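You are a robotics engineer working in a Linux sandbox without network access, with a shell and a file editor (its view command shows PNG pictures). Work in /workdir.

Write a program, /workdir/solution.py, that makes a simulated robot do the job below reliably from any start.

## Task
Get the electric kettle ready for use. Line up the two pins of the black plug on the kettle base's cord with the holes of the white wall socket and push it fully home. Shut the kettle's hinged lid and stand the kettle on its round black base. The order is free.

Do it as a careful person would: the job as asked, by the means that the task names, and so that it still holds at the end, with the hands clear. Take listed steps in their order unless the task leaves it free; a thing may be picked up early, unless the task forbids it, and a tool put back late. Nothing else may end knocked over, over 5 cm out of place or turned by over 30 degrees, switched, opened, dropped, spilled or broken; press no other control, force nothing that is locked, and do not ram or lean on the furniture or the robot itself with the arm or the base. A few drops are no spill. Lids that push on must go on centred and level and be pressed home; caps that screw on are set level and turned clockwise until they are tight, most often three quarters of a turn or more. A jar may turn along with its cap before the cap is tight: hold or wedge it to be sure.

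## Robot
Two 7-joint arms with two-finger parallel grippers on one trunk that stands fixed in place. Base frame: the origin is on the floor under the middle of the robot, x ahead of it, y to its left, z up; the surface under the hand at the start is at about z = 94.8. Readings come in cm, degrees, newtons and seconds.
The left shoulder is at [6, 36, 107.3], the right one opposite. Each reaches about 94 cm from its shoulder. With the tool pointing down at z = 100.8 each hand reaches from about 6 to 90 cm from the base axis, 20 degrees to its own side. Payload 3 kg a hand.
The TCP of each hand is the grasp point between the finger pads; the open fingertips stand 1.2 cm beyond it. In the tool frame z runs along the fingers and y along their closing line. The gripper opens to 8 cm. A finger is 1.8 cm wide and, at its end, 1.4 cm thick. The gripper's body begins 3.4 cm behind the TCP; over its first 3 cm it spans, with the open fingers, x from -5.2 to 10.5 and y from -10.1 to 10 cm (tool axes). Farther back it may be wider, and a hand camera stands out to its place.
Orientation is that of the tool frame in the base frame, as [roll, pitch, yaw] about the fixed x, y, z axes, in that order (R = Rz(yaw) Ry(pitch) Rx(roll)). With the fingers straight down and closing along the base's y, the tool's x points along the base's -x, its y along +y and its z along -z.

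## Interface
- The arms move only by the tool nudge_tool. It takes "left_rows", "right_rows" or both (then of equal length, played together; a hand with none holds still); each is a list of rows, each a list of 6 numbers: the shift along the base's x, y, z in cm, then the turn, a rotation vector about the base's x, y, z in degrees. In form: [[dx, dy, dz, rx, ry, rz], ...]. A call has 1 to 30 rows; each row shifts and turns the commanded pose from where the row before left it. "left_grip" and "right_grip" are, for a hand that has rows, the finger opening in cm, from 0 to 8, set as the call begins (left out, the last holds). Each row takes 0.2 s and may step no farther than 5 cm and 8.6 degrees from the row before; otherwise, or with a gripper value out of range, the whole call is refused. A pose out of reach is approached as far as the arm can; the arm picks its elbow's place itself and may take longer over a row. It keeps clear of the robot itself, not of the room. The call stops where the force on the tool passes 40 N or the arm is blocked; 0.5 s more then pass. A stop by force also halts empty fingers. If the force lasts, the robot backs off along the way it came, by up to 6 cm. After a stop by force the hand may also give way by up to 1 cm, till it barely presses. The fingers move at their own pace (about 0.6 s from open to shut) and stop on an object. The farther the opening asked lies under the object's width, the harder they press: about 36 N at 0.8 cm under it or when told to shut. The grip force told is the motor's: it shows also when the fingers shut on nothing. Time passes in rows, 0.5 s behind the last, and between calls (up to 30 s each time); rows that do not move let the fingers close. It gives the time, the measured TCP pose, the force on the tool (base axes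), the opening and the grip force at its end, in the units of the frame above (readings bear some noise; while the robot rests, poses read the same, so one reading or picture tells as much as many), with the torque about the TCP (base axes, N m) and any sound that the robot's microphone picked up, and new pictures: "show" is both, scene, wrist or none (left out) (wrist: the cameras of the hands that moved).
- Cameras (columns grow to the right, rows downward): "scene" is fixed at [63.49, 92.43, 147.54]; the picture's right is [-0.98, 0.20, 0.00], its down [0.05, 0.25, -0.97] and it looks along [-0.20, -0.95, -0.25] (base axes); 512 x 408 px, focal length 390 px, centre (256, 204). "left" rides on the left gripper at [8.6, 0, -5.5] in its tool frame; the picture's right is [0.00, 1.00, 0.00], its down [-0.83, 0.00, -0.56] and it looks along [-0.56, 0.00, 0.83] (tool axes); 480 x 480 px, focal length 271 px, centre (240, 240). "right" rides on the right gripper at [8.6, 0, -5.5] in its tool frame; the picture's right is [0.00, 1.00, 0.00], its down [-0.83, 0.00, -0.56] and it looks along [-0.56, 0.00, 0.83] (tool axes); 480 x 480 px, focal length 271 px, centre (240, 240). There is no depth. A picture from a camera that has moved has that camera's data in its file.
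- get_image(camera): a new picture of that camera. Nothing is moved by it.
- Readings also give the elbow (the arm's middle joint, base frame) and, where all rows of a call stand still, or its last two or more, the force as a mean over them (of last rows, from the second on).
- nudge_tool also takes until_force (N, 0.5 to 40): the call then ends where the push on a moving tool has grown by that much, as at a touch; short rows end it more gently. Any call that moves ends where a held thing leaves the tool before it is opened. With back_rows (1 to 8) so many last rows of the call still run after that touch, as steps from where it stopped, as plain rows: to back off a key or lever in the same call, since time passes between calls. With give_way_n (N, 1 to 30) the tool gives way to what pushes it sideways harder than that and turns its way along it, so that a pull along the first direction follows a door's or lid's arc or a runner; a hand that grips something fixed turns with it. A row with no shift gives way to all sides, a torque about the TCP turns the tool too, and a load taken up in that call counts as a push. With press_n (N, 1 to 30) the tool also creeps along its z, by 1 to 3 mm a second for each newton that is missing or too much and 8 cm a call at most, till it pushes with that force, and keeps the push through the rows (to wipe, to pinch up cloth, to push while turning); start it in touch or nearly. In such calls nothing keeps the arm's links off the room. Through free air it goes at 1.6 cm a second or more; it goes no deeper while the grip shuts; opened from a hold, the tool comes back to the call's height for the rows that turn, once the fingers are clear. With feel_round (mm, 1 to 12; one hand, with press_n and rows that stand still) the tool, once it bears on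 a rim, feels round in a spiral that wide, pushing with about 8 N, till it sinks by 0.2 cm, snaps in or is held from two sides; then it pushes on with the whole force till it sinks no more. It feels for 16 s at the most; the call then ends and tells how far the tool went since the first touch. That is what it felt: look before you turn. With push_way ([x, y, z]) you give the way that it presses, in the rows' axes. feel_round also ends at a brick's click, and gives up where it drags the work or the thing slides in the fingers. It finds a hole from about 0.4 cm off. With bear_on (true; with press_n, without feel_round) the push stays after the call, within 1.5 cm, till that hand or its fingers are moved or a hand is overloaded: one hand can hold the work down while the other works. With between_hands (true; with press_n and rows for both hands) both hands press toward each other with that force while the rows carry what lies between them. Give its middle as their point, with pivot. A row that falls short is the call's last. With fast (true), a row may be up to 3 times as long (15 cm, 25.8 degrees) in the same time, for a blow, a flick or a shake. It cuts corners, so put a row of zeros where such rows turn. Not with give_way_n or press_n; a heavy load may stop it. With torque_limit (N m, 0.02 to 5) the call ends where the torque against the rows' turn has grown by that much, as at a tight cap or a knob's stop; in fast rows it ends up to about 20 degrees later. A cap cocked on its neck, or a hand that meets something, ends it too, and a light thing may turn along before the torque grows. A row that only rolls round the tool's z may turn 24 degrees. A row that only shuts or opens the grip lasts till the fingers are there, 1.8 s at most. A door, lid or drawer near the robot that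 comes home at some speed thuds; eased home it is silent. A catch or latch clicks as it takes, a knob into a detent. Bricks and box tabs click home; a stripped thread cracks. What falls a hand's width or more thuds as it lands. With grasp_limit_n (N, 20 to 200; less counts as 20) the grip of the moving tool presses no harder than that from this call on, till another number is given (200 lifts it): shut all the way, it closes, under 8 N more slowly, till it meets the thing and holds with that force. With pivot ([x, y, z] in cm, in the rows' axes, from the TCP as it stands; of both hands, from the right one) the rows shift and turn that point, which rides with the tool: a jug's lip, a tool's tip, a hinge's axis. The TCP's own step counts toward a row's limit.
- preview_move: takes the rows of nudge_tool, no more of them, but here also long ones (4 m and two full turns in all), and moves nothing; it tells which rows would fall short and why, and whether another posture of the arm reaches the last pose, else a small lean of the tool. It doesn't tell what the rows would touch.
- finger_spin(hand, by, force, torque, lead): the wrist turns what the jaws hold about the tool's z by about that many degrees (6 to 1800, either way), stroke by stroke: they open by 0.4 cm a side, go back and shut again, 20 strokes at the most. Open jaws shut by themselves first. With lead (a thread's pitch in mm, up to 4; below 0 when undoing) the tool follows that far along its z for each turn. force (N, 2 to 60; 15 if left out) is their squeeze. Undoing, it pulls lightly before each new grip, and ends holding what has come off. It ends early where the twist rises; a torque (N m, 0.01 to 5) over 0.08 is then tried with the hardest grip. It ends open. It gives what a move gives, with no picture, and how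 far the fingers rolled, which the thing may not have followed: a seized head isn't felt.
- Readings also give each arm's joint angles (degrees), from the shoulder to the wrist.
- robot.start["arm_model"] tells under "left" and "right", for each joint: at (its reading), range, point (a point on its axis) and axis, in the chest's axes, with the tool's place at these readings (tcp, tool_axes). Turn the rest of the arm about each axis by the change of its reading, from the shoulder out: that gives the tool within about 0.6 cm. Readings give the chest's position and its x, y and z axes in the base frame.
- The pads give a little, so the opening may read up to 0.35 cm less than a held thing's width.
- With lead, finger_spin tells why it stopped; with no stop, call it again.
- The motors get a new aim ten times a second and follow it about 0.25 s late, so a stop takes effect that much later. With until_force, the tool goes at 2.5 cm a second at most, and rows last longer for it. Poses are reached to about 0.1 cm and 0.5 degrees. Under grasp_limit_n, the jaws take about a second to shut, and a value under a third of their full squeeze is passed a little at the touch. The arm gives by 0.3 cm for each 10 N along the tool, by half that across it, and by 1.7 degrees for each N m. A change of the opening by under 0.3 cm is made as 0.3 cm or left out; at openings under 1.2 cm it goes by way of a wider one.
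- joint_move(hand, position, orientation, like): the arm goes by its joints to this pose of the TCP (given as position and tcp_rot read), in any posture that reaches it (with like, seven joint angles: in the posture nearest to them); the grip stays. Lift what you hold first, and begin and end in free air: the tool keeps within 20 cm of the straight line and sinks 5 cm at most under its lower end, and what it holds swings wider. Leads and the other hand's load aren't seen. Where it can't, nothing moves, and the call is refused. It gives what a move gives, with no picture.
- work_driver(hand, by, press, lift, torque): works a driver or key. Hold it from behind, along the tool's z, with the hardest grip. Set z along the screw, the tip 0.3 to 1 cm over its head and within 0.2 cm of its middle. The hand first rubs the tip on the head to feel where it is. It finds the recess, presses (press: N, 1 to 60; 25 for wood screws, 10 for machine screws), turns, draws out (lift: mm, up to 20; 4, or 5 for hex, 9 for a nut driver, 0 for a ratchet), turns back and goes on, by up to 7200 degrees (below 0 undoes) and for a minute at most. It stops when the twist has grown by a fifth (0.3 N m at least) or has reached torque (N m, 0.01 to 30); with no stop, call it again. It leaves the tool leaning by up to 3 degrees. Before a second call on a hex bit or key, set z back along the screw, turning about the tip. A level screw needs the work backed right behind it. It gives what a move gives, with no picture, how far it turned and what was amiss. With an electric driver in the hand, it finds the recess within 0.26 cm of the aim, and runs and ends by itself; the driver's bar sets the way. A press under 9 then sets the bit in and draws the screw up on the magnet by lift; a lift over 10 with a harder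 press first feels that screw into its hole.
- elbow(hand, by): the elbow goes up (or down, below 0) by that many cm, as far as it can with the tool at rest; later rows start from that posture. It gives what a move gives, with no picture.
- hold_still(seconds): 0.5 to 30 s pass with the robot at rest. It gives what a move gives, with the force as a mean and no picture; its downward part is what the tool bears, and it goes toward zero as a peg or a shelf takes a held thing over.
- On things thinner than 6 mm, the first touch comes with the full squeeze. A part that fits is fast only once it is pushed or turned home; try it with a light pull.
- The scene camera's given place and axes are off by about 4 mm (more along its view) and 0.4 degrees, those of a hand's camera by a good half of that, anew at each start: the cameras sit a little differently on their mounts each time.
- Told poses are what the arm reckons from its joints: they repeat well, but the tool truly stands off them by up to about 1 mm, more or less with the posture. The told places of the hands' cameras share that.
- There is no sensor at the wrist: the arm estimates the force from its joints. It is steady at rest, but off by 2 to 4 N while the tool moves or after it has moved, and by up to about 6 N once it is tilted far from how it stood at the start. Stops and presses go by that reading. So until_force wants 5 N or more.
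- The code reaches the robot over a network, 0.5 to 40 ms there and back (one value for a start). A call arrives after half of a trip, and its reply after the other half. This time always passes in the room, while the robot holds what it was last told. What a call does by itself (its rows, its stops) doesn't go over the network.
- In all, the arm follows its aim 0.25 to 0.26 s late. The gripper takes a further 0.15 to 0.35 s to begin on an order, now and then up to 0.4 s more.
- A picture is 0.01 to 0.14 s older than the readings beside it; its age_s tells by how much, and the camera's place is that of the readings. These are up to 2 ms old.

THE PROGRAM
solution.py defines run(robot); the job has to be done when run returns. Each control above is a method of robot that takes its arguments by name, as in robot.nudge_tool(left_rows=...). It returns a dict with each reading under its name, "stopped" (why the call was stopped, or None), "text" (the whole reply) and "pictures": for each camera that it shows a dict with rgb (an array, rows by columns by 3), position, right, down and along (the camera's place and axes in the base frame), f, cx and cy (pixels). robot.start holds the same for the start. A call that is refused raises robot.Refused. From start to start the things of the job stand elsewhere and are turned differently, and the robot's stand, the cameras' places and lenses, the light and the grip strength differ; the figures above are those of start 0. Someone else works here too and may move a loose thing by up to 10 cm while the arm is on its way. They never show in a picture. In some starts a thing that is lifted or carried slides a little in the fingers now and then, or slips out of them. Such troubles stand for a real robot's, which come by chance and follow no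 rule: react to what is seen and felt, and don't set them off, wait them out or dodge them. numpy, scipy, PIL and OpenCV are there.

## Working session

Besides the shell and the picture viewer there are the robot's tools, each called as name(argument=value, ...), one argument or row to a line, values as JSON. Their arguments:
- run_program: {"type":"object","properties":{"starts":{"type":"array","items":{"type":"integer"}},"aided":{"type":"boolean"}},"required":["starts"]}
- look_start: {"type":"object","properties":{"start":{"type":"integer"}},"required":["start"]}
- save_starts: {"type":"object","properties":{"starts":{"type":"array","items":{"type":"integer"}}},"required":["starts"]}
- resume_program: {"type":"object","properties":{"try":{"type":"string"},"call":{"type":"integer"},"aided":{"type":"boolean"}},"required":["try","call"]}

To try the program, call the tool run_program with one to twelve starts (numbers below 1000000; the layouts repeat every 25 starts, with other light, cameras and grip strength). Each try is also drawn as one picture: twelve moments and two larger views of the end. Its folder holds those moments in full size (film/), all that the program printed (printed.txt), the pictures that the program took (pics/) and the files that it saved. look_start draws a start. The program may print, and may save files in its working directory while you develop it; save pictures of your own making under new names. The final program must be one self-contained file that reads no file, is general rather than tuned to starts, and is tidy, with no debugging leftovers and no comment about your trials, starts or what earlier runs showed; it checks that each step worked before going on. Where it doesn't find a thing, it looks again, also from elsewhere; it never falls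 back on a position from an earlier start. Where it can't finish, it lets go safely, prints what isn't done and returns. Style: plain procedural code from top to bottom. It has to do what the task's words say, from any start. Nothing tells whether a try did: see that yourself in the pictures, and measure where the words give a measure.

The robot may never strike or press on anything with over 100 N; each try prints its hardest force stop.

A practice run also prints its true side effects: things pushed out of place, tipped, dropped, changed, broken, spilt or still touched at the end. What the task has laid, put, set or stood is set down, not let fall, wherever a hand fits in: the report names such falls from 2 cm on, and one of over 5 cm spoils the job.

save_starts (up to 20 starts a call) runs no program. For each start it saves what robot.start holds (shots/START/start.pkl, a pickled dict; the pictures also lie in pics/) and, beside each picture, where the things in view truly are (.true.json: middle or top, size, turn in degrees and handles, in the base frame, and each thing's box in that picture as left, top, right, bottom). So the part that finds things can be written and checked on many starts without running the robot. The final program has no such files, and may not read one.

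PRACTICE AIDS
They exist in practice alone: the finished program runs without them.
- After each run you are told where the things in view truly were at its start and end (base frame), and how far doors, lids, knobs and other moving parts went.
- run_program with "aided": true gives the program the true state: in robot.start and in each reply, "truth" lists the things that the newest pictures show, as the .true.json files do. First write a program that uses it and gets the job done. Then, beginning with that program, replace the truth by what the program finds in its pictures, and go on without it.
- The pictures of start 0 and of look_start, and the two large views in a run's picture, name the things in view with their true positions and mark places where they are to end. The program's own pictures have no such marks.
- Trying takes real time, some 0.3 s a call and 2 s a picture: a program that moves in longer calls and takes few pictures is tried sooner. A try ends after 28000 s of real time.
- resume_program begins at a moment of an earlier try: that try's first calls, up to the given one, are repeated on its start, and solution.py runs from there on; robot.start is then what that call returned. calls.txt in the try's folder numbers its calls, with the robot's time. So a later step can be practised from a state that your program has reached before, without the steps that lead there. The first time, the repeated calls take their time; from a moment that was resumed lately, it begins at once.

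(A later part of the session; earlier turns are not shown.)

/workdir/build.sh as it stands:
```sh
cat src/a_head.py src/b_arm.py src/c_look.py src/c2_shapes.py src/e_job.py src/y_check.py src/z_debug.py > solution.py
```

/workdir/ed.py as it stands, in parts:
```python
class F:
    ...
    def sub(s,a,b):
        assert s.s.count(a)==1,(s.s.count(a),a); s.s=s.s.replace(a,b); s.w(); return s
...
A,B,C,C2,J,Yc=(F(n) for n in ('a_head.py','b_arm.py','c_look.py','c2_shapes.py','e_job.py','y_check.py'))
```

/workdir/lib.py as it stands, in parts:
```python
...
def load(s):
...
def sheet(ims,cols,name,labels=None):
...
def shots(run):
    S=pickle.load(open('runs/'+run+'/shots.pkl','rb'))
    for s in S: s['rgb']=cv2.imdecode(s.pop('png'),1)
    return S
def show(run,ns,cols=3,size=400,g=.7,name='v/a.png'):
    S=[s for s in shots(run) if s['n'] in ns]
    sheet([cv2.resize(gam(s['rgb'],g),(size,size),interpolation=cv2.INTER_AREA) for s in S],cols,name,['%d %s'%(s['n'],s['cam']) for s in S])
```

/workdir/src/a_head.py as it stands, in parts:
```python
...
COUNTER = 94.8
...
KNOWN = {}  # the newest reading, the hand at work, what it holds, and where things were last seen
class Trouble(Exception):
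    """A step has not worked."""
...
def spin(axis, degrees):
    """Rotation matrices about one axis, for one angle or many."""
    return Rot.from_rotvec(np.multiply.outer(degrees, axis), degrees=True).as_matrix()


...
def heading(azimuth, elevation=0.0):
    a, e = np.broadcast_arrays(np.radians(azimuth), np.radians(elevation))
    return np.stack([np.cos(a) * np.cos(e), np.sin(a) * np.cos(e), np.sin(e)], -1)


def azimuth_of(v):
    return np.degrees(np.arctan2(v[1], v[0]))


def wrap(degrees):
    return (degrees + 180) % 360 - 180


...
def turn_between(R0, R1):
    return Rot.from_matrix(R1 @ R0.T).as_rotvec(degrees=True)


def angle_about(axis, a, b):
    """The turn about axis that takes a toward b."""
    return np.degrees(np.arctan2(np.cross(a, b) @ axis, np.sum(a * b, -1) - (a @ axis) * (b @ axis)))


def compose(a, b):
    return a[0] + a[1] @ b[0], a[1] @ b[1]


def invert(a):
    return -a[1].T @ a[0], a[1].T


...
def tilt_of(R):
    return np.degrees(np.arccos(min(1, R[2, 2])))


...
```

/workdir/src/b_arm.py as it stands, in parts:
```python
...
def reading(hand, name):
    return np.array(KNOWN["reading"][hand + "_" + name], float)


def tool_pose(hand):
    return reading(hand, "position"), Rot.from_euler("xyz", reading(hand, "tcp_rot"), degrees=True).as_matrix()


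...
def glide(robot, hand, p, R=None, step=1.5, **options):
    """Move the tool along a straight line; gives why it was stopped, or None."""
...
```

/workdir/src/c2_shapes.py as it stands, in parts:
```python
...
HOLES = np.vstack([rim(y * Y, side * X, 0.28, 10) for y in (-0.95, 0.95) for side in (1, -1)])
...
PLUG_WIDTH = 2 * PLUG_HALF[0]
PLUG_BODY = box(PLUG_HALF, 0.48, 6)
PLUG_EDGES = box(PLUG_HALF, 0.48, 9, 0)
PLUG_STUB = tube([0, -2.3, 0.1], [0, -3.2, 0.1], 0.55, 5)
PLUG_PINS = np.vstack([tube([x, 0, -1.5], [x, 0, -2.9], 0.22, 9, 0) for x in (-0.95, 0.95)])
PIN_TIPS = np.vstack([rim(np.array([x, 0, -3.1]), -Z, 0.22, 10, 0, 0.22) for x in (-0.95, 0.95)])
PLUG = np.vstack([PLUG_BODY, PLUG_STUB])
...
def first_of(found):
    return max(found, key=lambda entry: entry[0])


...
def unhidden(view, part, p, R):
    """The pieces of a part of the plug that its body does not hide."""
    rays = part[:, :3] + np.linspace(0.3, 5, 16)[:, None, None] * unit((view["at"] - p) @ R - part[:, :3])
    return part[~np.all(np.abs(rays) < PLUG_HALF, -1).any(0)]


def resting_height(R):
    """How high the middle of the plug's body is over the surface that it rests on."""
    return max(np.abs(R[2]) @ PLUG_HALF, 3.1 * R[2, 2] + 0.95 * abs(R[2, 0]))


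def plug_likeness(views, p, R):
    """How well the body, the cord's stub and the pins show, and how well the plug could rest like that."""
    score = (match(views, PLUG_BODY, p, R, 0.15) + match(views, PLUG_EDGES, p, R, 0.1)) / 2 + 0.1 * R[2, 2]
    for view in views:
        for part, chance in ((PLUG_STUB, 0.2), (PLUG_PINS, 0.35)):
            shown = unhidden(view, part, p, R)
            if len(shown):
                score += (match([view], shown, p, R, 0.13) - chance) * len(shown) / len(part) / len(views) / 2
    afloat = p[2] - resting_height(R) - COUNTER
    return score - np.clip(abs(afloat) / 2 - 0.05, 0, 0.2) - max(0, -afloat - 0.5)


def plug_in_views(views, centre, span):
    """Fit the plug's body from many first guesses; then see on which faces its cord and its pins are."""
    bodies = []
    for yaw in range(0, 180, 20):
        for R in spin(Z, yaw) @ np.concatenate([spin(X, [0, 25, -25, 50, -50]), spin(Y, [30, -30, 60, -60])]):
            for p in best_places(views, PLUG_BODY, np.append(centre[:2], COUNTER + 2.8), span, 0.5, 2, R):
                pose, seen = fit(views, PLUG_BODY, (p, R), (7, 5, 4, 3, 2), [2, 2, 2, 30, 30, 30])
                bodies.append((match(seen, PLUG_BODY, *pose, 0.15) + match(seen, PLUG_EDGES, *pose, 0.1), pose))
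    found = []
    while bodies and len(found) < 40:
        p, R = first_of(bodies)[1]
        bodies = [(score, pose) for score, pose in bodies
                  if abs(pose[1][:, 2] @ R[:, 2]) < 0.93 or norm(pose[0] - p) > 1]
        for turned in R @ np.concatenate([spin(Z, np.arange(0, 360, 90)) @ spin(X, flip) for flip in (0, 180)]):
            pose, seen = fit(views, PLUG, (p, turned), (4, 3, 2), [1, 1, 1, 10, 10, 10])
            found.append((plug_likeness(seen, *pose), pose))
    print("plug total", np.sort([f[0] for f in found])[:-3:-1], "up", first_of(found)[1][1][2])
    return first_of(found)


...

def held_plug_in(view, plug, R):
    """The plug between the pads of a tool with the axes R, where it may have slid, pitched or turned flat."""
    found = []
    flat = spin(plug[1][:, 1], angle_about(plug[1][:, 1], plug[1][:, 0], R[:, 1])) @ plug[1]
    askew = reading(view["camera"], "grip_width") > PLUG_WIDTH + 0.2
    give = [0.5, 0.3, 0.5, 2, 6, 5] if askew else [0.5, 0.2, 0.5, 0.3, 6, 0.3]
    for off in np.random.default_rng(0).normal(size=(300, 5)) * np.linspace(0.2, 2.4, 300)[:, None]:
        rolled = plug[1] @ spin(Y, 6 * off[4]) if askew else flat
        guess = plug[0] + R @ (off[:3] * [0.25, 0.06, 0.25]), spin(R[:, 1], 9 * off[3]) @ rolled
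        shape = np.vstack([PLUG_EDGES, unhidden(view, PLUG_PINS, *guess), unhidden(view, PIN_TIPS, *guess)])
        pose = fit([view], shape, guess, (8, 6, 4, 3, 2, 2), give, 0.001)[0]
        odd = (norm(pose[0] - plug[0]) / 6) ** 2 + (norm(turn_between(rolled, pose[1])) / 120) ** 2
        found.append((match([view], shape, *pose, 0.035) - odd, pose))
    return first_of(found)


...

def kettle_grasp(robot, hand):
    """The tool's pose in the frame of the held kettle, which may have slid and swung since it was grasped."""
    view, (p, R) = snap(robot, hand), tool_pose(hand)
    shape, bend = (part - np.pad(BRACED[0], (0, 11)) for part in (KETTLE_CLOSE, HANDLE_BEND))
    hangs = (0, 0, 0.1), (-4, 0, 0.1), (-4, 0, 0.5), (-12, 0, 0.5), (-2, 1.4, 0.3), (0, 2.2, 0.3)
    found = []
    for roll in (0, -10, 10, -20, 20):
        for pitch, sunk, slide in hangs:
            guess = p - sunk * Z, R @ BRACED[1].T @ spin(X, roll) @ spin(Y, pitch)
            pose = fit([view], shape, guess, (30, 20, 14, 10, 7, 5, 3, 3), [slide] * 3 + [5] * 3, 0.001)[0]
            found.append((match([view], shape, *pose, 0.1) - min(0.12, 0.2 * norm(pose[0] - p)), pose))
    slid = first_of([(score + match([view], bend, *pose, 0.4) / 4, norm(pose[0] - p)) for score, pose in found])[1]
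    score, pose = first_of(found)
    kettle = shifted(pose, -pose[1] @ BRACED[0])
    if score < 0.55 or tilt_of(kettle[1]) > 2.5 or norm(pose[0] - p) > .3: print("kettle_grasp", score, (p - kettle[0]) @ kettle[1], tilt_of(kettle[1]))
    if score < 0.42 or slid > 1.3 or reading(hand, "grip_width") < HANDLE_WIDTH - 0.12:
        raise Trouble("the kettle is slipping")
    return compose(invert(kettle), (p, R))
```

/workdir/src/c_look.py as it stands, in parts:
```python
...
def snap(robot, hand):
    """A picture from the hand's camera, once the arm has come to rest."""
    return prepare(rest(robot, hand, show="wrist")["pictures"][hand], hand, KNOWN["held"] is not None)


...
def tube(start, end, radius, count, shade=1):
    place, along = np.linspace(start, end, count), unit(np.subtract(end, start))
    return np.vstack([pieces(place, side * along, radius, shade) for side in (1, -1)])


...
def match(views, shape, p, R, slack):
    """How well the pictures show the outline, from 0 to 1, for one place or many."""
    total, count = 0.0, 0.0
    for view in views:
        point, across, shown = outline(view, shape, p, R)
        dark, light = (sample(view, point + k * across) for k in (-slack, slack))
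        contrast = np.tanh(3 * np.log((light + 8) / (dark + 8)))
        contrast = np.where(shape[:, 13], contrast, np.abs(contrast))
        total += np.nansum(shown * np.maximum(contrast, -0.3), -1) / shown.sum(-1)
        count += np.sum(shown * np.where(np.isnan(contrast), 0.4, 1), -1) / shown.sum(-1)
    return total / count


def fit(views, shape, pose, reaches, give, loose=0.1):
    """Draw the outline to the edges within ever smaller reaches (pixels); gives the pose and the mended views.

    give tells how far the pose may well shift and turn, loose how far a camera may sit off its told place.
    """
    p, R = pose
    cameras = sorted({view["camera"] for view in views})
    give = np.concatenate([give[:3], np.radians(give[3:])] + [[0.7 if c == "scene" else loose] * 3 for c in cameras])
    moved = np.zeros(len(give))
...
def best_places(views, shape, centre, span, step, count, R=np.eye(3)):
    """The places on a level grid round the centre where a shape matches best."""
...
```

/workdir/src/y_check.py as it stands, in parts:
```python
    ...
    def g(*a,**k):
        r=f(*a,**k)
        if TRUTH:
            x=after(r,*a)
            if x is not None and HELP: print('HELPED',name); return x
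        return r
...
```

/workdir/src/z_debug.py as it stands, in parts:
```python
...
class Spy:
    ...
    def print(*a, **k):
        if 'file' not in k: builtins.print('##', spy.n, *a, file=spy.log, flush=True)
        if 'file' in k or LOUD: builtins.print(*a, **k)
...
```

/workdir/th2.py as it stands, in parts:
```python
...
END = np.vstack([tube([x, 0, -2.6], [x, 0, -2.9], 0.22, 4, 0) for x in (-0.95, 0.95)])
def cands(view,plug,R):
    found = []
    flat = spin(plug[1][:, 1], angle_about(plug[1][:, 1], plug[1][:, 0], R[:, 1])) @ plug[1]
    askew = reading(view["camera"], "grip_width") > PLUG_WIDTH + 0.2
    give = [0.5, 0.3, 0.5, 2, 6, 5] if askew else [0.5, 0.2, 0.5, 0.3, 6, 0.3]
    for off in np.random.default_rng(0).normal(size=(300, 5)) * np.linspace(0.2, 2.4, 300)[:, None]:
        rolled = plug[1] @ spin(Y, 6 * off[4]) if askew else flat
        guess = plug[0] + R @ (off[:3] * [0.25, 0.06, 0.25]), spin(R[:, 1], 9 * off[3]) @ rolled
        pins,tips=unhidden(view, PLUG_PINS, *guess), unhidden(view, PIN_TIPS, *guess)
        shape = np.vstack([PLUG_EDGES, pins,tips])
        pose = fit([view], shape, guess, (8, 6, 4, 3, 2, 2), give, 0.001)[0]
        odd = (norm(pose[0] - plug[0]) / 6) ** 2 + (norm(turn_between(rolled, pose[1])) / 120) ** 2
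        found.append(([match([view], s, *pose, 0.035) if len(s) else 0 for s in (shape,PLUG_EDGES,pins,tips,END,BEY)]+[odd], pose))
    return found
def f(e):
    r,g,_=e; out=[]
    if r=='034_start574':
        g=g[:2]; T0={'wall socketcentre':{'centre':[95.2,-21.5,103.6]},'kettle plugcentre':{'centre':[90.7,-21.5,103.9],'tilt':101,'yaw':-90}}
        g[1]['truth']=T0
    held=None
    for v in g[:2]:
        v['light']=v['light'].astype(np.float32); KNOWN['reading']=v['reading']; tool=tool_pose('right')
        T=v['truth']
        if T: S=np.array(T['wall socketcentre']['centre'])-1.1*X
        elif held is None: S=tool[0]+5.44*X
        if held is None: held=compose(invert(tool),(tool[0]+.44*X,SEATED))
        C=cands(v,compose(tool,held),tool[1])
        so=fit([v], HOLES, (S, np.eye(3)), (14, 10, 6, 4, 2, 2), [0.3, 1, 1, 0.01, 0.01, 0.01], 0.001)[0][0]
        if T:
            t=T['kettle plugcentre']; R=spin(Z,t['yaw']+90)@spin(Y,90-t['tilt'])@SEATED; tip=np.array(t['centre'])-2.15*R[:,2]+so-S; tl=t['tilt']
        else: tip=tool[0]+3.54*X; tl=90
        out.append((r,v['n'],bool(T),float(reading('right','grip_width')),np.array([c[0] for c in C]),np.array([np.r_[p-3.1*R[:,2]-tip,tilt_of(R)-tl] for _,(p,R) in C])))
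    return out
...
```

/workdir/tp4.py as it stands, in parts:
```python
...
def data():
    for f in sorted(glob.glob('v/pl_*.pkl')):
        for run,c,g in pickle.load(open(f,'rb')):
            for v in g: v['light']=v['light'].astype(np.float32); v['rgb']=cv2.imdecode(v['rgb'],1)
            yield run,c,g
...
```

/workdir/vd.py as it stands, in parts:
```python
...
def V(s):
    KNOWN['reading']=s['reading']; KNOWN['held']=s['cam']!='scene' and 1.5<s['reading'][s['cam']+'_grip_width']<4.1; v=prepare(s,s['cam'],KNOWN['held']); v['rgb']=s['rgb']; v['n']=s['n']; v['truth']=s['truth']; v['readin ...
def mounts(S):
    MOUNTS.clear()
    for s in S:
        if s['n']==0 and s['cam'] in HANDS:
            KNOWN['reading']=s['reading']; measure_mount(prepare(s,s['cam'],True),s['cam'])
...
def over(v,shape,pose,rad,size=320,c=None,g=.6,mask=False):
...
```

```bash
cd /workdir && cat > th3.py <<'E'
import pickle,numpy as np
np.set_printoptions(precision=2,suppress=True,linewidth=170)
D=pickle.load(open('v/heldc.pkl','rb'))
w0=[1,0,0,0,0,0,-1]
for w in ([1,0,0,.1,.25,-.25,-1],[1,0,0,.2,.2,-.2,-1],[1,0,0,.25,.25,-.25,-1],[1,0,0,.2,0,-.2,-1],[1,0,0,.15,.3,-.3,-1],[1,0,0,.2,.4,-.4,-1],[0,.5,.5,.2,.2,-.3,-1]):
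    E=[(r,n,e[np.nanargmax(F@w)]) for r,n,t,wd,F,e in D if t]
    a=np.array([x[2] for x in E]); print(w,'mean',a.mean(0),'sd',a.std(0),'mad',np.median(np.abs(a-np.median(a,0)),0),'minscore',min(np.nanmax(F@w) for r,n,t,wd,F,e in D))
    print('    ',' | '.join('%s/%d %s'%(r[1:3]+r[9:].rjust(4,'_'),n,e) for r,n,e in E if abs(e[2]-a[:,2].mean())>.28 or abs(e[3])>6))
    print('   U ',' | '.join('%s/%d %.1f %s>%s'%(r[1:3]+r[9:].rjust(4,'_'),n,wd,e[np.nanargmax(F@w0)][1:],e[np.nanargmax(F@w)][1:]) for r,n,t,wd,F,e in D if not t and np.abs(e[np.nanargmax(F@w0)]-e[np.nanargmax(F@w)])[:3].max()>.2))
for r,n,t,wd,F,e in D:
    if r=='010_start24': i=np.argmin(np.abs(e[:,2])); print(F[i],e[i],F[np.nanargmax(F@w)])
E
python th3.py
```

```text
[1, 0, 0, 0.1, 0.25, -0.25, -1] mean [-0.    0.01 -0.09 -0.9 ] sd [0.09 0.05 0.23 4.42] mad [0.03 0.03 0.1  0.89] minscore 0.5208971657674699
     10__24/107 [ -0.62  -0.12  -1.61 -34.86] | 32_424/93 [-0.03  0.01 -0.57 -8.41] | 33_424/125 [-0.09 -0.09 -0.4  -6.1 ]
   U  34_545/96 3.6 [ -0.17  -0.93 -17.49]>[-0.2  -0.01  0.16]
[1, 0, 0, 0.2, 0.2, -0.2, -1] mean [-0.02  0.01 -0.09 -1.11] sd [0.12 0.05 0.25 5.28] mad [0.03 0.03 0.1  1.05] minscore 0.5519342427760559
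     10__24/107 [ -0.84  -0.14  -1.72 -39.84] | 22___4/89 [ -0.42   0.15  -0.78 -16.15] | 32_424/93 [-0.03  0.01 -0.57 -8.41] | 33_424/125 [-0.09 -0.09 -0.4  -6.1 ]
   U  27_320/93 3.6 [-0.26 -0.15  0.06]>[ -0.26  -0.99 -20.25] | 34_520/94 3.6 [ 0.05 -0.3  -0.58]>[ 0.   -0.01  1.05] | 34_545/96 3.6 [ -0.17  -0.93 -17.49]>[-0.2  -0.01  0.16] | 34_574/91 3.6 [-0.17 -0.18 15.14]>[-0.12  0.52 25.55]
[1, 0, 0, 0.25, 0.25, -0.25, -1] mean [-0.03  0.01 -0.08 -1.21] sd [0.14 0.05 0.27 5.73] mad [0.04 0.03 0.1  1.01] minscore 0.5617083379313546
     10__24/107 [ -0.84  -0.14  -1.72 -39.84] | 15__20/93 [ -0.62   0.04  -0.92 -20.18] | 22___4/89 [ -0.42   0.15  -0.78 -16.15] | 32_424/93 [-0.03  0.01 -0.57 -8.41] | 33_424/125 [-0.09 -0.09 -0.4  -6.1 ]
   U  25_119/136 4.2 [ 0.59 -0.28  1.3 ]>[ 0.61 -0.48 -4.16] | 27_320/93 3.6 [-0.26 -0.15  0.06]>[ -0.26  -0.99 -20.25] | 27_320/201 3.6 [-0.2  -0.31 -0.64]>[-0.18 -0.06  1.25] | 34_520/94 3.6 [ 0.05 -0.3  -0.58]>[ 0.   -0.01  1.05] | 34_520/96 3.6 [ 0.12 -0.25  0.33]>[0.08 0.01 1.9 ] | 34_545/96 3.6 [ -0.17  -0.93 -17.49]>[-0.2  -0.01  0.16] | 34_574/91 3.6 [-0.17 -0.18 15.14]>[-0.12  0.52 25.55]
[1, 0, 0, 0.2, 0, -0.2, -1] mean [-0.01  0.01 -0.11 -1.35] sd [0.14 0.05 0.35 7.34] mad [0.03 0.03 0.11 0.96] minscore 0.536433011820932
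     10__24/107 [ -0.84  -0.14  -1.72 -39.84] | 10__24/109 [ -0.62  -0.06  -1.83 -38.57] | 10___5/76 [ 0.3   0.06  1.06 22.22] | 15__24/134 [ 0.04  0.04 -0.53 -6.25] | 22___4/89 [ -0.42   0.15  -0.78 -16.15] | 32_424/99 [-0.05 -0.03  0.18  0.36] | 33_424/131 [-0.11 -0.03  0.18  0.94]
   U  27_320/93 3.6 [-0.26 -0.15  0.06]>[ -0.26  -0.99 -20.25] | 34_574/91 3.6 [-0.17 -0.18 15.14]>[-0.12  0.52 25.55]
[1, 0, 0, 0.15, 0.3, -0.3, -1] mean [-0.01  0.01 -0.08 -0.89] sd [0.11 0.04 0.24 4.97] mad [0.03 0.03 0.1  0.99] minscore 0.5231509598285057
     10__24/107 [ -0.84  -0.14  -1.72 -39.84] | 32_424/93 [-0.03  0.01 -0.57 -8.41] | 33_424/125 [-0.09 -0.09 -0.4  -6.1 ]
   U  27_300/92 3.6 [ 0.18 -0.24  0.41]>[ 0.16 -0.03  2.  ] | 27_320/93 3.6 [-0.26 -0.15  0.06]>[ -0.26  -0.99 -20.25] | 34_520/94 3.6 [ 0.05 -0.3  -0.58]>[ 0.   -0.01  1.05] | 34_545/96 3.6 [ -0.17  -0.93 -17.49]>[-0.2  -0.01  0.16] | 34_574/91 3.6 [-0.17 -0.18 15.14]>[-0.12  0.52 25.55]
[1, 0, 0, 0.2, 0.4, -0.4, -1] mean [-0.01  0.01 -0.05 -0.58] sd [0.08 0.04 0.18 3.51] mad [0.03 0.03 0.1  1.01] minscore 0.5423196339078518
     10__24/107 [ -0.5   -0.09  -1.02 -25.79] | 15__24/134 [-0.02  0.05 -0.34 -5.42] | 32_424/93 [-0.03  0.01 -0.57 -8.41] | 33_424/125 [-0.09 -0.09 -0.4  -6.1 ]
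   U  25_119/136 4.2 [ 0.59 -0.28  1.3 ]>[ 0.61 -0.48 -4.16] | 27_300/92 3.6 [ 0.18 -0.24  0.41]>[ 0.16 -0.03  2.  ] | 27_320/93 3.6 [-0.26 -0.15  0.06]>[ -0.26  -0.99 -20.25] | 27_320/201 3.6 [-0.2  -0.31 -0.64]>[-0.18 -0.06  1.25] | 34_520/94 3.6 [ 0.05 -0.3  -0.58]>[ 0.   -0.01  1.05] | 34_520/96 3.6 [ 0.12 -0.25  0.33]>[0.08 0.01 1.9 ] | 34_545/96 3.6 [ -0.17  -0.93 -17.49]>[-0.2  -0.    0.16] | 34_574/91 3.6 [-0.17 -0.18 15.14]>[-0.12  0.52 25.55]
[0, 0.5, 0.5, 0.2, 0.2, -0.3, -1] mean [ 0.02  0.01  0.04 -0.15] sd [0.28 0.04 0.13 4.21] mad [0.04 0.03 0.04 0.42] minscore 0.43001583584416286
     10__24/107 [ -0.43  -0.09  -0.36 -16.06] | 10__24/109 [ -0.54  -0.04  -0.16 -28.42] | 32_424/93 [-0.03 -0.   -0.55 -8.25] | 33_424/125 [-0.1  -0.09 -0.36 -5.81]
   U  25_105/81 3.6 [ 0.12 -0.1   7.8 ]>[0.11 0.11 9.44] | 25_106/89 3.6 [ 0.14 -0.42 -0.59]>[ 0.11 -0.14  1.45] | 26_214/89 3.6 [ 0.03 -0.1   0.27]>[ 0.03  0.22 -2.06] | 26_216/90 3.6 [ 0.11  0.06 -0.84]>[0.1  0.34 1.37] | 26_216/92 3.6 [0.13 0.1  0.09]>[0.13 0.38 2.28] | 27_300/92 3.6 [ 0.18 -0.24  0.41]>[0.18 0.05 2.61] | 27_307/91 3.6 [-0.14 -0.29  0.29]>[-0.19 -0.09  1.74] | 27_309/77 3.6 [-0.18 -0.17 -0.19]>[-0.2   0.13  2.07] | 27_309/79 3.6 [-0.16 -0.15  0.21]>[-0.19  0.15  3.06] | 27_313/89 3.6 [-0.22 -0.18  0.16]>[-0.27  0.08  2.28] | 27_313/91 3.6 [-0.17 -0.23 -0.37]>[-0.22  0.08  1.98] | 27_320/95 3.6 [-0.25 -0.18 -0.13]>[ -0.24  -0.79 -13.3 ] | 27_320/201 3.6 [-0.2  -0.31 -0.64]>[-0.19 -0.03  1.51] | 34_500/87 3.6 [-0.02 -0.31  0.28]>[-0.04 -0.03  2.38] | 34_500/89 3.6 [ 0.02 -0.32  0.34]>[ 0.01 -0.04  2.32] | 34_520/94 3.6 [ 0.05 -0.3  -0.58]>[ 0.   -0.01  1.05] | 34_520/96 3.6 [ 0.12 -0.25  0.33]>[0.08 0.   1.85] | 34_545/94 3.6 [-0.19 -0.07  0.86]>[-0.2   0.15  2.58] | 34_545/96 3.6 [ -0.17  -0.93 -17.49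]>[-0.2  -0.    0.16] | 34_574/91 3.6 [-0.17 -0.18 15.14]>[-0.12  0.52 25.55]
[0.27 0.3  0.22 0.17 0.23 0.12 0.  ] [ -0.59  -0.31  -0.   -21.25] [0.44 0.49 0.36 0.15 0.32 0.13 0.02]
[0.34 0.36 0.21 0.37 0.21 0.35 0.  ] [ -0.95  -0.24  -0.   -17.34] [0.26 0.19 0.73 0.37 0.65 0.17 0.01]
```

```bash
cd /workdir && python - <<'E'
s=open('th2.py').read()
s=s.replace('def cands(view,plug,R):\n','def cands(views,plug,R):\n    view=views[0]\n').replace('fit([view], shape','fit(views, shape').replace('match([view], s,','match(views, s,')
s=s.replace("    for v in g[:2]:\n","    for v in g[:2]: v['light']=v['light'].astype(np.float32)\n    if len(g)<2: return []\n    for v in g[:2]:\n")
s=s.replace("        C=cands(v,","        if v is g[0]: continue\n        C=cands([v,dict(v,light=g[0]['light'])],").replace('heldc.pkl','heldc2.pkl')
open('th4.py','w').write(s)
E
time python th4.py; sed -i "s/heldc.pkl/heldc2.pkl/; s/^for w in .*/for w in (w0,[1,0,0,.1,.25,-.25,-1],[1,0,0,.2,.4,-.4,-1],[0,.5,.5,.2,.2,-.3,-1],[0,.5,.5,.1,0,-.2,-1],[0,.5,.35,.15,0,-.2,-1],[0,.5,.25,.1,.25,-.25,-1]):/; s/max()>.2)/max()>.4)/" th3.py; python th3.py
```

```text
[1, 0, 0, 0, 0, 0, -1] mean [-0.02  0.01 -0.16 -2.06] sd [0.11 0.04 0.29 6.01] mad [0.03 0.03 0.08 0.67] minscore 0.5163636020531559
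     10__24/109 [ -0.49  -0.05  -1.65 -34.07] | 32_424/99 [-0.2  -0.02 -0.48 -8.55] | 34_574/98 [ -0.24  -0.03  -0.6  -10.78]
   U  
[1, 0, 0, 0.1, 0.25, -0.25, -1] mean [-0.    0.01 -0.03 -0.25] sd [0.06 0.03 0.12 1.53] mad [0.03 0.02 0.08 0.78] minscore 0.5320225701313701
     33_424/131 [-0.2  -0.03  0.29 -6.3 ]
   U  
[1, 0, 0, 0.2, 0.4, -0.4, -1] mean [-0.01  0.01 -0.01 -0.07] sd [0.06 0.03 0.11 1.51] mad [0.03 0.02 0.07 0.76] minscore 0.5774786763144891
     33_424/131 [-0.2  -0.03  0.29 -6.3 ]
   U  
[0, 0.5, 0.5, 0.2, 0.2, -0.3, -1] mean [-0.03  0.    0.07  0.5 ] sd [0.05 0.02 0.06 1.39] mad [0.03 0.02 0.03 0.38] minscore 0.48982982996302366
     33_424/131 [-0.2  -0.03  0.29 -6.2 ]
   U  
[0, 0.5, 0.5, 0.1, 0, -0.2, -1] mean [-0.03  0.    0.06  0.41] sd [0.05 0.02 0.07 1.42] mad [0.03 0.02 0.03 0.43] minscore 0.43465252811471655
     33_424/131 [-0.2  -0.03  0.29 -6.2 ]
   U  
[0, 0.5, 0.35, 0.15, 0, -0.2, -1] mean [-0.03  0.    0.06  0.45] sd [0.05 0.02 0.07 1.42] mad [0.03 0.02 0.04 0.42] minscore 0.3957308394686384
     33_424/131 [-0.2  -0.03  0.29 -6.2 ]
   U  
[0, 0.5, 0.25, 0.1, 0.25, -0.25, -1] mean [-0.03  0.    0.06  0.49] sd [0.05 0.02 0.06 1.19] mad [0.03 0.02 0.03 0.42] minscore 0.40123610277509647
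     
   U  
[0.33 0.38 0.25 0.25 0.4  0.17 0.04] [-0.85 -0.05  0.   -5.72] [0.55 0.69 0.31 0.18 0.2  0.01 0.08]
real	1m45.570s
user	3m23.576s
sys	0m0.333s
```

```bash
cd /workdir && cp -r src old/src5 && cat ed.py && cat > /tmp/e.py <<'E'
from ed import *
C2.sub('''PLUG_PINS = np.vstack([tube([x, 0, -1.5], [x, 0, -2.9], 0.22, 9, 0) for x in (-0.95, 0.95)])
''','''PLUG_PINS, PIN_ENDS, PAST_PINS = (np.vstack([tube([x, 0, -a], [x, 0, -b], 0.22, count, 0) for x in (-0.95, 0.95)])
                                  for a, b, count in ((1.5, 2.9, 9), (2.6, 2.9, 4), (3.3, 3.6, 4)))
''')
s=open('src/c2_shapes.py').read()
a=s.index('def held_plug_in'); b=s.index('def kettle_grasp')
s=s[:a]+'''def held_plug_in(views, plug, R):
    """The plug between the pads of a tool with the axes R, where it may have slid, pitched or turned flat."""
    found = []
    flat = spin(plug[1][:, 1], angle_about(plug[1][:, 1], plug[1][:, 0], R[:, 1])) @ plug[1]
    askew = reading(views[0]["camera"], "grip_width") > PLUG_WIDTH + 0.2
    give = [0.5, 0.3, 0.5, 2, 6, 5] if askew else [0.5, 0.2, 0.5, 0.3, 6, 0.3]
    for off in np.random.default_rng(0).normal(size=(300, 5)) * np.linspace(0.2, 2.4, 300)[:, None]:
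        rolled = plug[1] @ spin(Y, 6 * off[4]) if askew else flat
        guess = plug[0] + R @ (off[:3] * [0.25, 0.06, 0.25]), spin(R[:, 1], 9 * off[3]) @ rolled
        parts = [PLUG_EDGES, unhidden(views[0], PLUG_PINS, *guess), unhidden(views[0], PIN_TIPS, *guess)]
        pose = fit(views, np.vstack(parts), guess, (8, 6, 4, 3, 2, 2), give, 0.001)[0]
        scores = [match(views, part, *pose, 0.035) for part in parts + [PIN_ENDS, PAST_PINS]]
        odd = (norm(pose[0] - plug[0]) / 6) ** 2 + (norm(turn_between(rolled, pose[1])) / 120) ** 2
        found.append((np.dot(scores, [0.5, 0.25, 0.1, 0.25, -0.25]) - odd, pose))
    return first_of(found)


def plug_before_socket(robot, hand, held, socket):
    """The plug's pose in the tool's frame, seen against two backgrounds, and the socket's place if its holes show."""
    view, tool = snap(robot, hand), tool_pose(hand)
    glide(robot, hand, tool[0] + [-0.9, 0.3, 0], step=0.5)
    views = [view, dict(view, light=snap(robot, hand)["light"])]
    holes = fit([view], HOLES, (socket, np.eye(3)), (14, 10, 6, 4, 2, 2), [0.3, 1, 1, 0.01, 0.01, 0.01], 0.001)[0]
    score, plug = held_plug_in(views, compose(tool, held), tool[1])
    if score < .5 or match([view], HOLES, *holes, 0.15) < .9: print("plug_before_socket", score, match([view], HOLES, *holes, 0.15), holes[0] - KNOWN["socket"])
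    if score < 0.25:
        raise Trouble("the plug is not to be made out between the fingers")
    return compose(invert(tool), plug), holes[0] if match([view], HOLES, *holes, 0.15) > 0.75 else socket


'''+s[b:]
open('src/c2_shapes.py','w').write(s)
E
PYTHONPATH=. python /tmp/e.py; grep -n "PIN_ENDS\|def held_plug_in" src/*.py
```

```text
class F:
    def __init__(s,n): s.n='src/'+n; s.s=open(s.n).read()
    def sub(s,a,b):
        assert s.s.count(a)==1,(s.s.count(a),a); s.s=s.s.replace(a,b); s.w(); return s
    def cut(s,a,b,new):
        i=s.s.index(a); j=s.s.index(b,i) if b else len(s.s); s.s=s.s[:i]+new+s.s[j:]; s.w(); return s
    def w(s): open(s.n,'w').write(s.s)
A,B,C,C2,J,Yc=(F(n) for n in ('a_head.py','b_arm.py','c_look.py','c2_shapes.py','e_job.py','y_check.py'))
src/c2_shapes.py:27:PLUG_PINS, PIN_ENDS, PAST_PINS = (np.vstack([tube([x, 0, -a], [x, 0, -b], 0.22, count, 0) for x in (-0.95, 0.95)])
src/c2_shapes.py:263:def held_plug_in(views, plug, R):
src/c2_shapes.py:274:        scores = [match(views, part, *pose, 0.035) for part in parts + [PIN_ENDS, PAST_PINS]]
```

```bash
cd /workdir && cat > tq.py <<'E'
from vd import *
import inspect
M.print=lambda *a:None
S=shots('034_start574'); mounts(S)
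ims=[]
for ns in ([137,140,143,146],):
    views=[V(s) for s in S if s['n'] in ns]
    c=np.array([69.5,-4.7,97.5])
    for up in (2.8,4.0,4.6):
        src=inspect.getsource(M.plug_in_views).replace('COUNTER + 2.8','COUNTER + %f'%up).replace('def plug_in_views','def piv'); exec(src,M.__dict__)
        s,(p,R)=M.piv(views,c,(4.5,4.5)); print(up,s,p,R[2],azimuth_of(R[:,0]),p[2]-resting_height(R)-COUNTER,match(views,PLUG_BODY,p,R,.15),match(views,PLUG_EDGES,p,R,.1))
    ims+=[over(v,np.vstack([PLUG,PLUG_PINS]),(p,R),5,380) for v in views]
sheet(ims,4,'v/a.png')
E
python tq.py
```

```text
Traceback (most recent call last):
  File "/workdir/tq.py", line 10, in <module>
    src=inspect.getsource(M.plug_in_views).replace('COUNTER + 2.8','COUNTER + %f'%up).replace('def plug_in_views','def piv'); exec(src,M.__dict__)
                                                                                                                              ~~~~^^^^^^^^^^^^^^^^
  File "<string>", line 1
    def g(*a,**k):
IndentationError: unexpected indent
```

View /workdir/v/a.png

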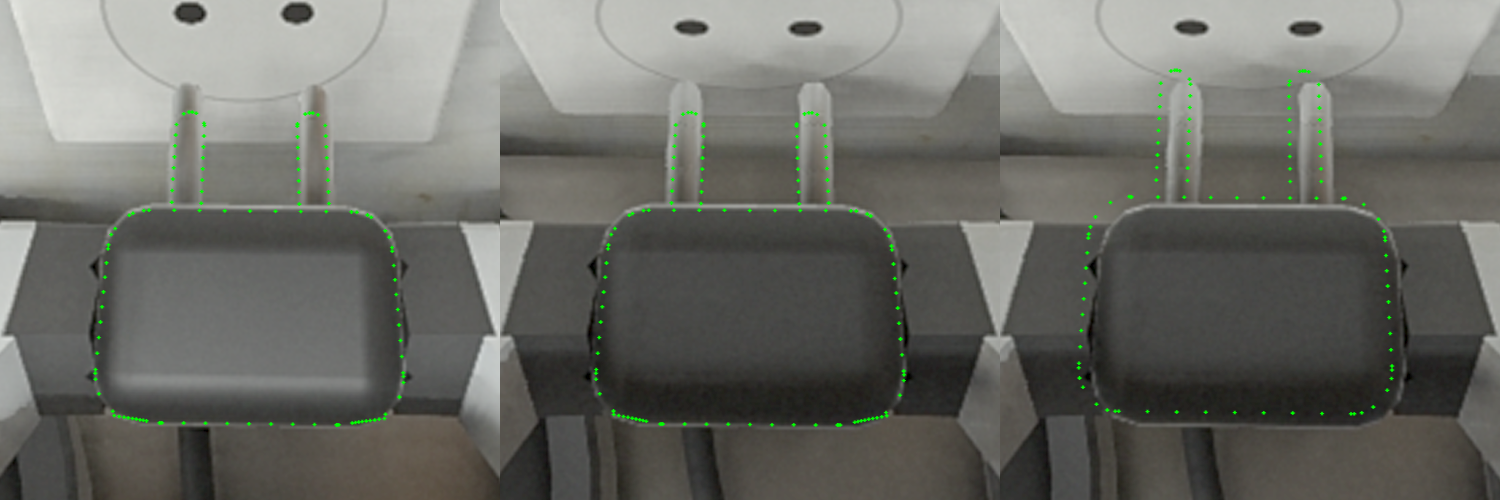

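```bash
cd /workdir && cat > /tmp/e.py <<'E'
from ed import *
C.sub('''        total += np.nansum(shown * np.maximum(contrast, -0.3), -1) / shown.sum(-1)
        count += np.sum(shown * np.where(np.isnan(contrast), 0.4, 1), -1) / shown.sum(-1)
    return total / count''','''        share = shown / (shown.sum(-1, keepdims=True) + 1e-9)
        total += np.nansum(share * np.maximum(contrast, -0.3), -1)
        count += np.sum(share * np.where(np.isnan(contrast), 0.4, 1), -1)
    return total / count''').sub("total, count = 0.0, 0.0","total, count = 0.0, 1e-9")
C2.sub('''            if len(shown):
                score += (match(''','''            score += (match(''')
E
PYTHONPATH=. python /tmp/e.py; sh build.sh; sed -i "s/src=inspect.getsource(M.plug_in_views)/t=open('src\/c2_shapes.py').read(); src=t[t.index('def plug_in_views'):t.index('def spot_kettle')]/" tq.py; time python tq.py
```

```text
2.8 0.49211799527916367 [66.01 -6.1  97.83] [-0.14 -0.37  0.92] -155.8724500877826 0.051485846302057325 0.3030846074426233 0.359939021300478
4.0 0.4694479382525771 [67.27 -5.56 98.74] [0.25 0.77 0.59] -64.08413327480898 1.3130484260546638 0.23001044568848958 0.6304518414486339
4.6 0.24768650253111707 [66.17 -7.12 99.72] [-0.06  0.02  1.  ] 33.57273768179673 1.7671015215708366 0.26711857438801867 0.3278572136225541
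real	0m29.385s
user	0m28.511s
sys	0m0.951s
```

View /workdir/v/a.png

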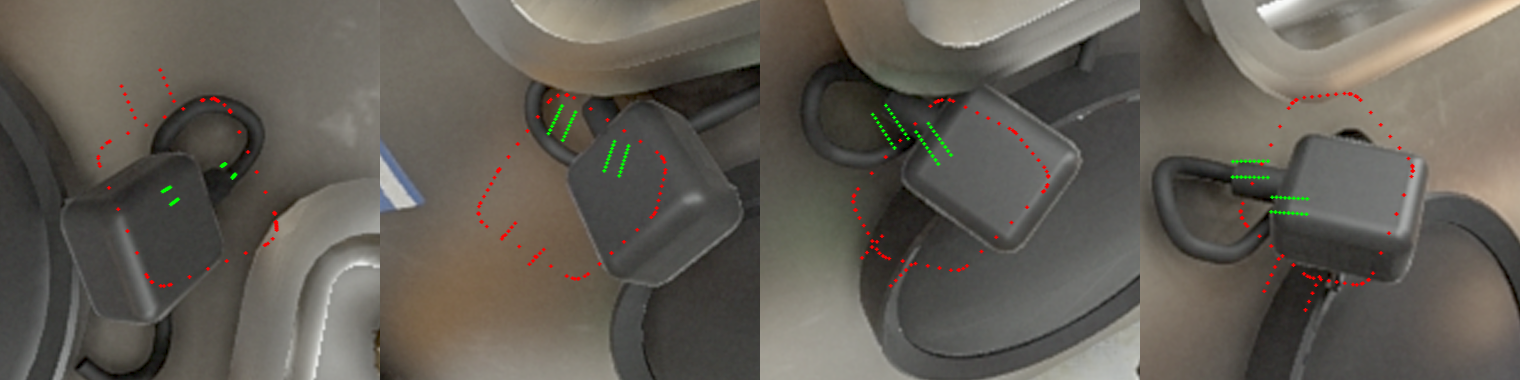

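```bash
cd /workdir && ls -la v/pl_*.pkl && cat mkpl.py && cat > tq2.py <<'E'
from tp4 import data
from vd import *
from multiprocessing import Pool
M.print=lambda *a:None
def cands(views,centre,span):
    bodies = []
    for yaw in range(0, 180, 20):
        for R in spin(Z, yaw) @ np.concatenate([spin(X, [0, 25, -25, 50, -50]), spin(Y, [30, -30, 60, -60])]):
          for shape,up,n in ((PLUG_BODY,2.8,2),(PLUG_EDGES,4,1)):
            for p in best_places(views, shape, np.append(centre[:2], COUNTER + up), span, 0.5, n, R):
                pose, seen = fit(views, shape, (p, R), (7, 5, 4, 3, 2), [2, 2, 2, 30, 30, 30])
                bodies.append((match(seen, PLUG_BODY, *pose, 0.15) + match(seen, PLUG_EDGES, *pose, 0.1), pose))
    found = []
    while bodies and len(found) < 40:
        p, R = first_of(bodies)[1]
        bodies = [(score, pose) for score, pose in bodies if abs(pose[1][:, 2] @ R[:, 2]) < 0.93 or norm(pose[0] - p) > 1]
        for turned in R @ np.concatenate([spin(Z, np.arange(0, 360, 90)) @ spin(X, flip) for flip in (0, 180)]):
            pose, seen = fit(views, PLUG, (p, turned), (4, 3, 2), [1, 1, 1, 10, 10, 10]); q,Q=pose
            ev=[sum((match([v], unhidden(v, part, q, Q), q, Q, 0.13) - ch) * len(unhidden(v, part, q, Q)) / len(part) / len(seen) / 2 for v in seen) for part,ch in ((PLUG_STUB, 0.2), (PLUG_PINS, 0.35))]
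            found.append(([match(seen, PLUG_BODY, *pose, 0.15),match(seen, PLUG_EDGES, *pose, 0.1),Q[2,2],*ev,q[2]-resting_height(Q)-COUNTER], pose))
    return found
def f(e):
    run,c,views=e; T=views[-1]['truth']['kettle plugcentre']; F=[]
    for k,cc in enumerate((c,c+8*heading(views[0]['n']))):
        for ft,(p,R) in cands(views,cc,(4.5,4.5)):
            good=norm(p-.95*R[:,2]-T['centre'])<.6 and abs(tilt_of(R)-T['tilt'])<9 and abs(wrap(azimuth_of(R[:,0])-T['yaw']))<20
            F.append([k,good,norm(p-T['centre'])>2.5]+ft)
    return run,views[0]['n'],T['tilt'],np.array(F)
if __name__=='__main__':
    D=list(data())
    S=shots('034_start574'); mounts(S); views=[V(s) for s in S if s['n'] in [137,140,143,146]]
    R=None
    C=cands(views,np.array([69.5,-4.7,97.5]),(4.5,4.5)); ft,(p,R)=max(C,key=lambda c:c[0][1]+c[0][3]+c[0][4]); print(np.array(ft),p,R[2])
    views[-1]['truth']={'kettle plugcentre':dict(centre=p-.95*R[:,2],tilt=tilt_of(R),yaw=azimuth_of(R[:,0]))}
    D.append(('034_start574',np.array([69.5,-4.7,97.5]),views)); print(len(D),flush=True)
    pickle.dump(Pool(2).map(f,D),open('v/feat2.pkl','wb'))
E
time timeout 570 python tq2.py
```

```text
-rw-r--r-- 1 agent agent  2140849 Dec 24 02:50 v/pl_009_start1.pkl
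-rw-r--r-- 1 agent agent  2094223 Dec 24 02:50 v/pl_009_start13.pkl
-rw-r--r-- 1 agent agent  2122687 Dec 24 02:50 v/pl_009_start2.pkl
-rw-r--r-- 1 agent agent  3237659 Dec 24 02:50 v/pl_009_start24.pkl
-rw-r--r-- 1 agent agent  2064179 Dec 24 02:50 v/pl_010_start0.pkl
-rw-r--r-- 1 agent agent  8365628 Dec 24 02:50 v/pl_010_start19.pkl
-rw-r--r-- 1 agent agent  8462758 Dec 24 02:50 v/pl_010_start24.pkl
-rw-r--r-- 1 agent agent  2110362 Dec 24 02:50 v/pl_010_start5.pkl
-rw-r--r-- 1 agent agent  2069739 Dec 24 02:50 v/pl_014_start0.pkl
-rw-r--r-- 1 agent agent 12839017 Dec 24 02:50 v/pl_014_start24.pkl
-rw-r--r-- 1 agent agent  2111348 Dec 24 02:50 v/pl_014_start5.pkl
-rw-r--r-- 1 agent agent  2109691 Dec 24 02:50 v/pl_014_start6.pkl
-rw-r--r-- 1 agent agent  2122164 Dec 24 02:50 v/pl_015_start10.pkl
-rw-r--r-- 1 agent agent  2115732 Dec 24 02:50 v/pl_015_start11.pkl
-rw-r--r-- 1 agent agent  2109871 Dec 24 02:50 v/pl_015_start20.pkl
-rw-r--r-- 1 agent agent  6431421 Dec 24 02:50 v/pl_015_start24.pkl
-rw-r--r-- 1 agent agent  2085692 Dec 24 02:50 v/pl_015_start8.pkl
-rw-r--r-- 1 agent agent 10510871 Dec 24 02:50 v/pl_015_start9.pkl
from vd import *
G=[]
for run in sorted(os.listdir('runs')):
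    if run<'009' or run[:3] in('011','012','013') or not os.path.exists('runs/%s/shots.pkl'%run): continue
    f='v/pl_%s.pkl'%run
    if os.path.exists(f): continue
    S=shots(run); mounts(S); cur=[]; G=[]; last=None
    for s in S+[None]:
        ok=s and s['stack'][-3:-2]==['find_plug'] and s['truth']
        tgt=s['position']+19*np.array(s['along']) if ok else None
        ok=ok and norm(tgt-tp(s['truth'])[0])<5.5
        if cur and (not ok or norm(tgt-last)>1):
            if len(cur)>1: G.append((run,last,cur))
            cur=[]
        if ok:
            v=V(s); v['light']=v['light'].astype(np.float16); v['rgb']=cv2.imencode('.jpg',v['rgb'])[1]; cur.append(v); last=tgt
    pickle.dump(G,open(f,'wb'))
[0.24 0.61 0.65 0.18 0.   1.4 ] [67.31 -5.57 98.69] [0.16 0.75 0.65]
37
real	9m6.200s
user	16m42.230s
sys	0m1.263s
```

```bash
cd /workdir && cat > tq3.py <<'E'
import pickle,numpy as np
np.set_printoptions(precision=2,suppress=True,linewidth=200)
D=pickle.load(open('v/feat2.pkl','rb'))
for wb,cap in ((.5,.2),(.5,.1),(.3,.2),(.3,.1),(.15,.1),(0,.1),(0.15,.05)):
    G=[];W=[];Fa=[];bad=[]
    for r,n,t,F in D:
        af=F[:,8]; s=wb*F[:,3]+(1-wb)*F[:,4]+.1*F[:,5]+F[:,6]+F[:,7]-np.clip(abs(af)/2-.05,0,cap)-np.maximum(0,-af-.5)
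        g=s[(F[:,0]==0)&(F[:,1]==1)]; w=s[(F[:,0]==0)&(F[:,1]==0)]; f=s[F[:,2]==1]
        if not len(g): bad.append((r,n,t,'none',round(w.max(),2))); continue
        G.append(g.max()); W.append(g.max()-w.max()); Fa.append(f.max() if len(f) else 0)
    print(wb,cap,'good',np.sort(G)[:5],'margin',np.sort(W)[:6],'false',np.sort(Fa)[-5:],'574',np.array([G[-1],W[-1],Fa[-1]]))
print(bad)
E
python tq3.py
```

```text
0.5 0.2 good [0.47 0.66 0.67 0.75 0.76] margin [0.03 0.04 0.06 0.08 0.13 0.14] false [0.42 0.43 0.44 0.44 0.48] 574 [0.47 0.14 0.33]
0.5 0.1 good [0.57 0.66 0.67 0.75 0.76] margin [-0.04  0.03  0.04  0.08  0.13  0.14] false [0.42 0.43 0.44 0.45 0.48] 574 [0.57 0.14 0.36]
0.3 0.2 good [0.54 0.69 0.7  0.77 0.79] margin [0.03 0.04 0.06 0.08 0.13 0.14] false [0.44 0.44 0.45 0.46 0.49] 574 [0.54 0.2  0.35]
0.3 0.1 good [0.64 0.69 0.7  0.77 0.79] margin [-0.04  0.03  0.04  0.08  0.13  0.14] false [0.44 0.44 0.46 0.46 0.49] 574 [0.64 0.2  0.38]
0.15 0.1 good [0.7  0.7  0.72 0.79 0.81] margin [-0.04  0.02  0.04  0.08  0.13  0.15] false [0.44 0.46 0.47 0.48 0.49] 574 [0.7  0.22 0.39]
0 0.1 good [0.72 0.75 0.75 0.81 0.83] margin [-0.04  0.02  0.04  0.08  0.13  0.16] false [0.45 0.47 0.47 0.5  0.5 ] 574 [0.75 0.21 0.41]
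0.15 0.05 good [0.7  0.72 0.75 0.81 0.81] margin [-0.09 -0.    0.04  0.08  0.13  0.13] false [0.47 0.47 0.48 0.49 0.52] 574 [0.75 0.22 0.44]
[('010_start24', 125, 83, 'none', np.float64(0.53)), ('010_start24', 147, 83, 'none', np.float64(0.55))]
```

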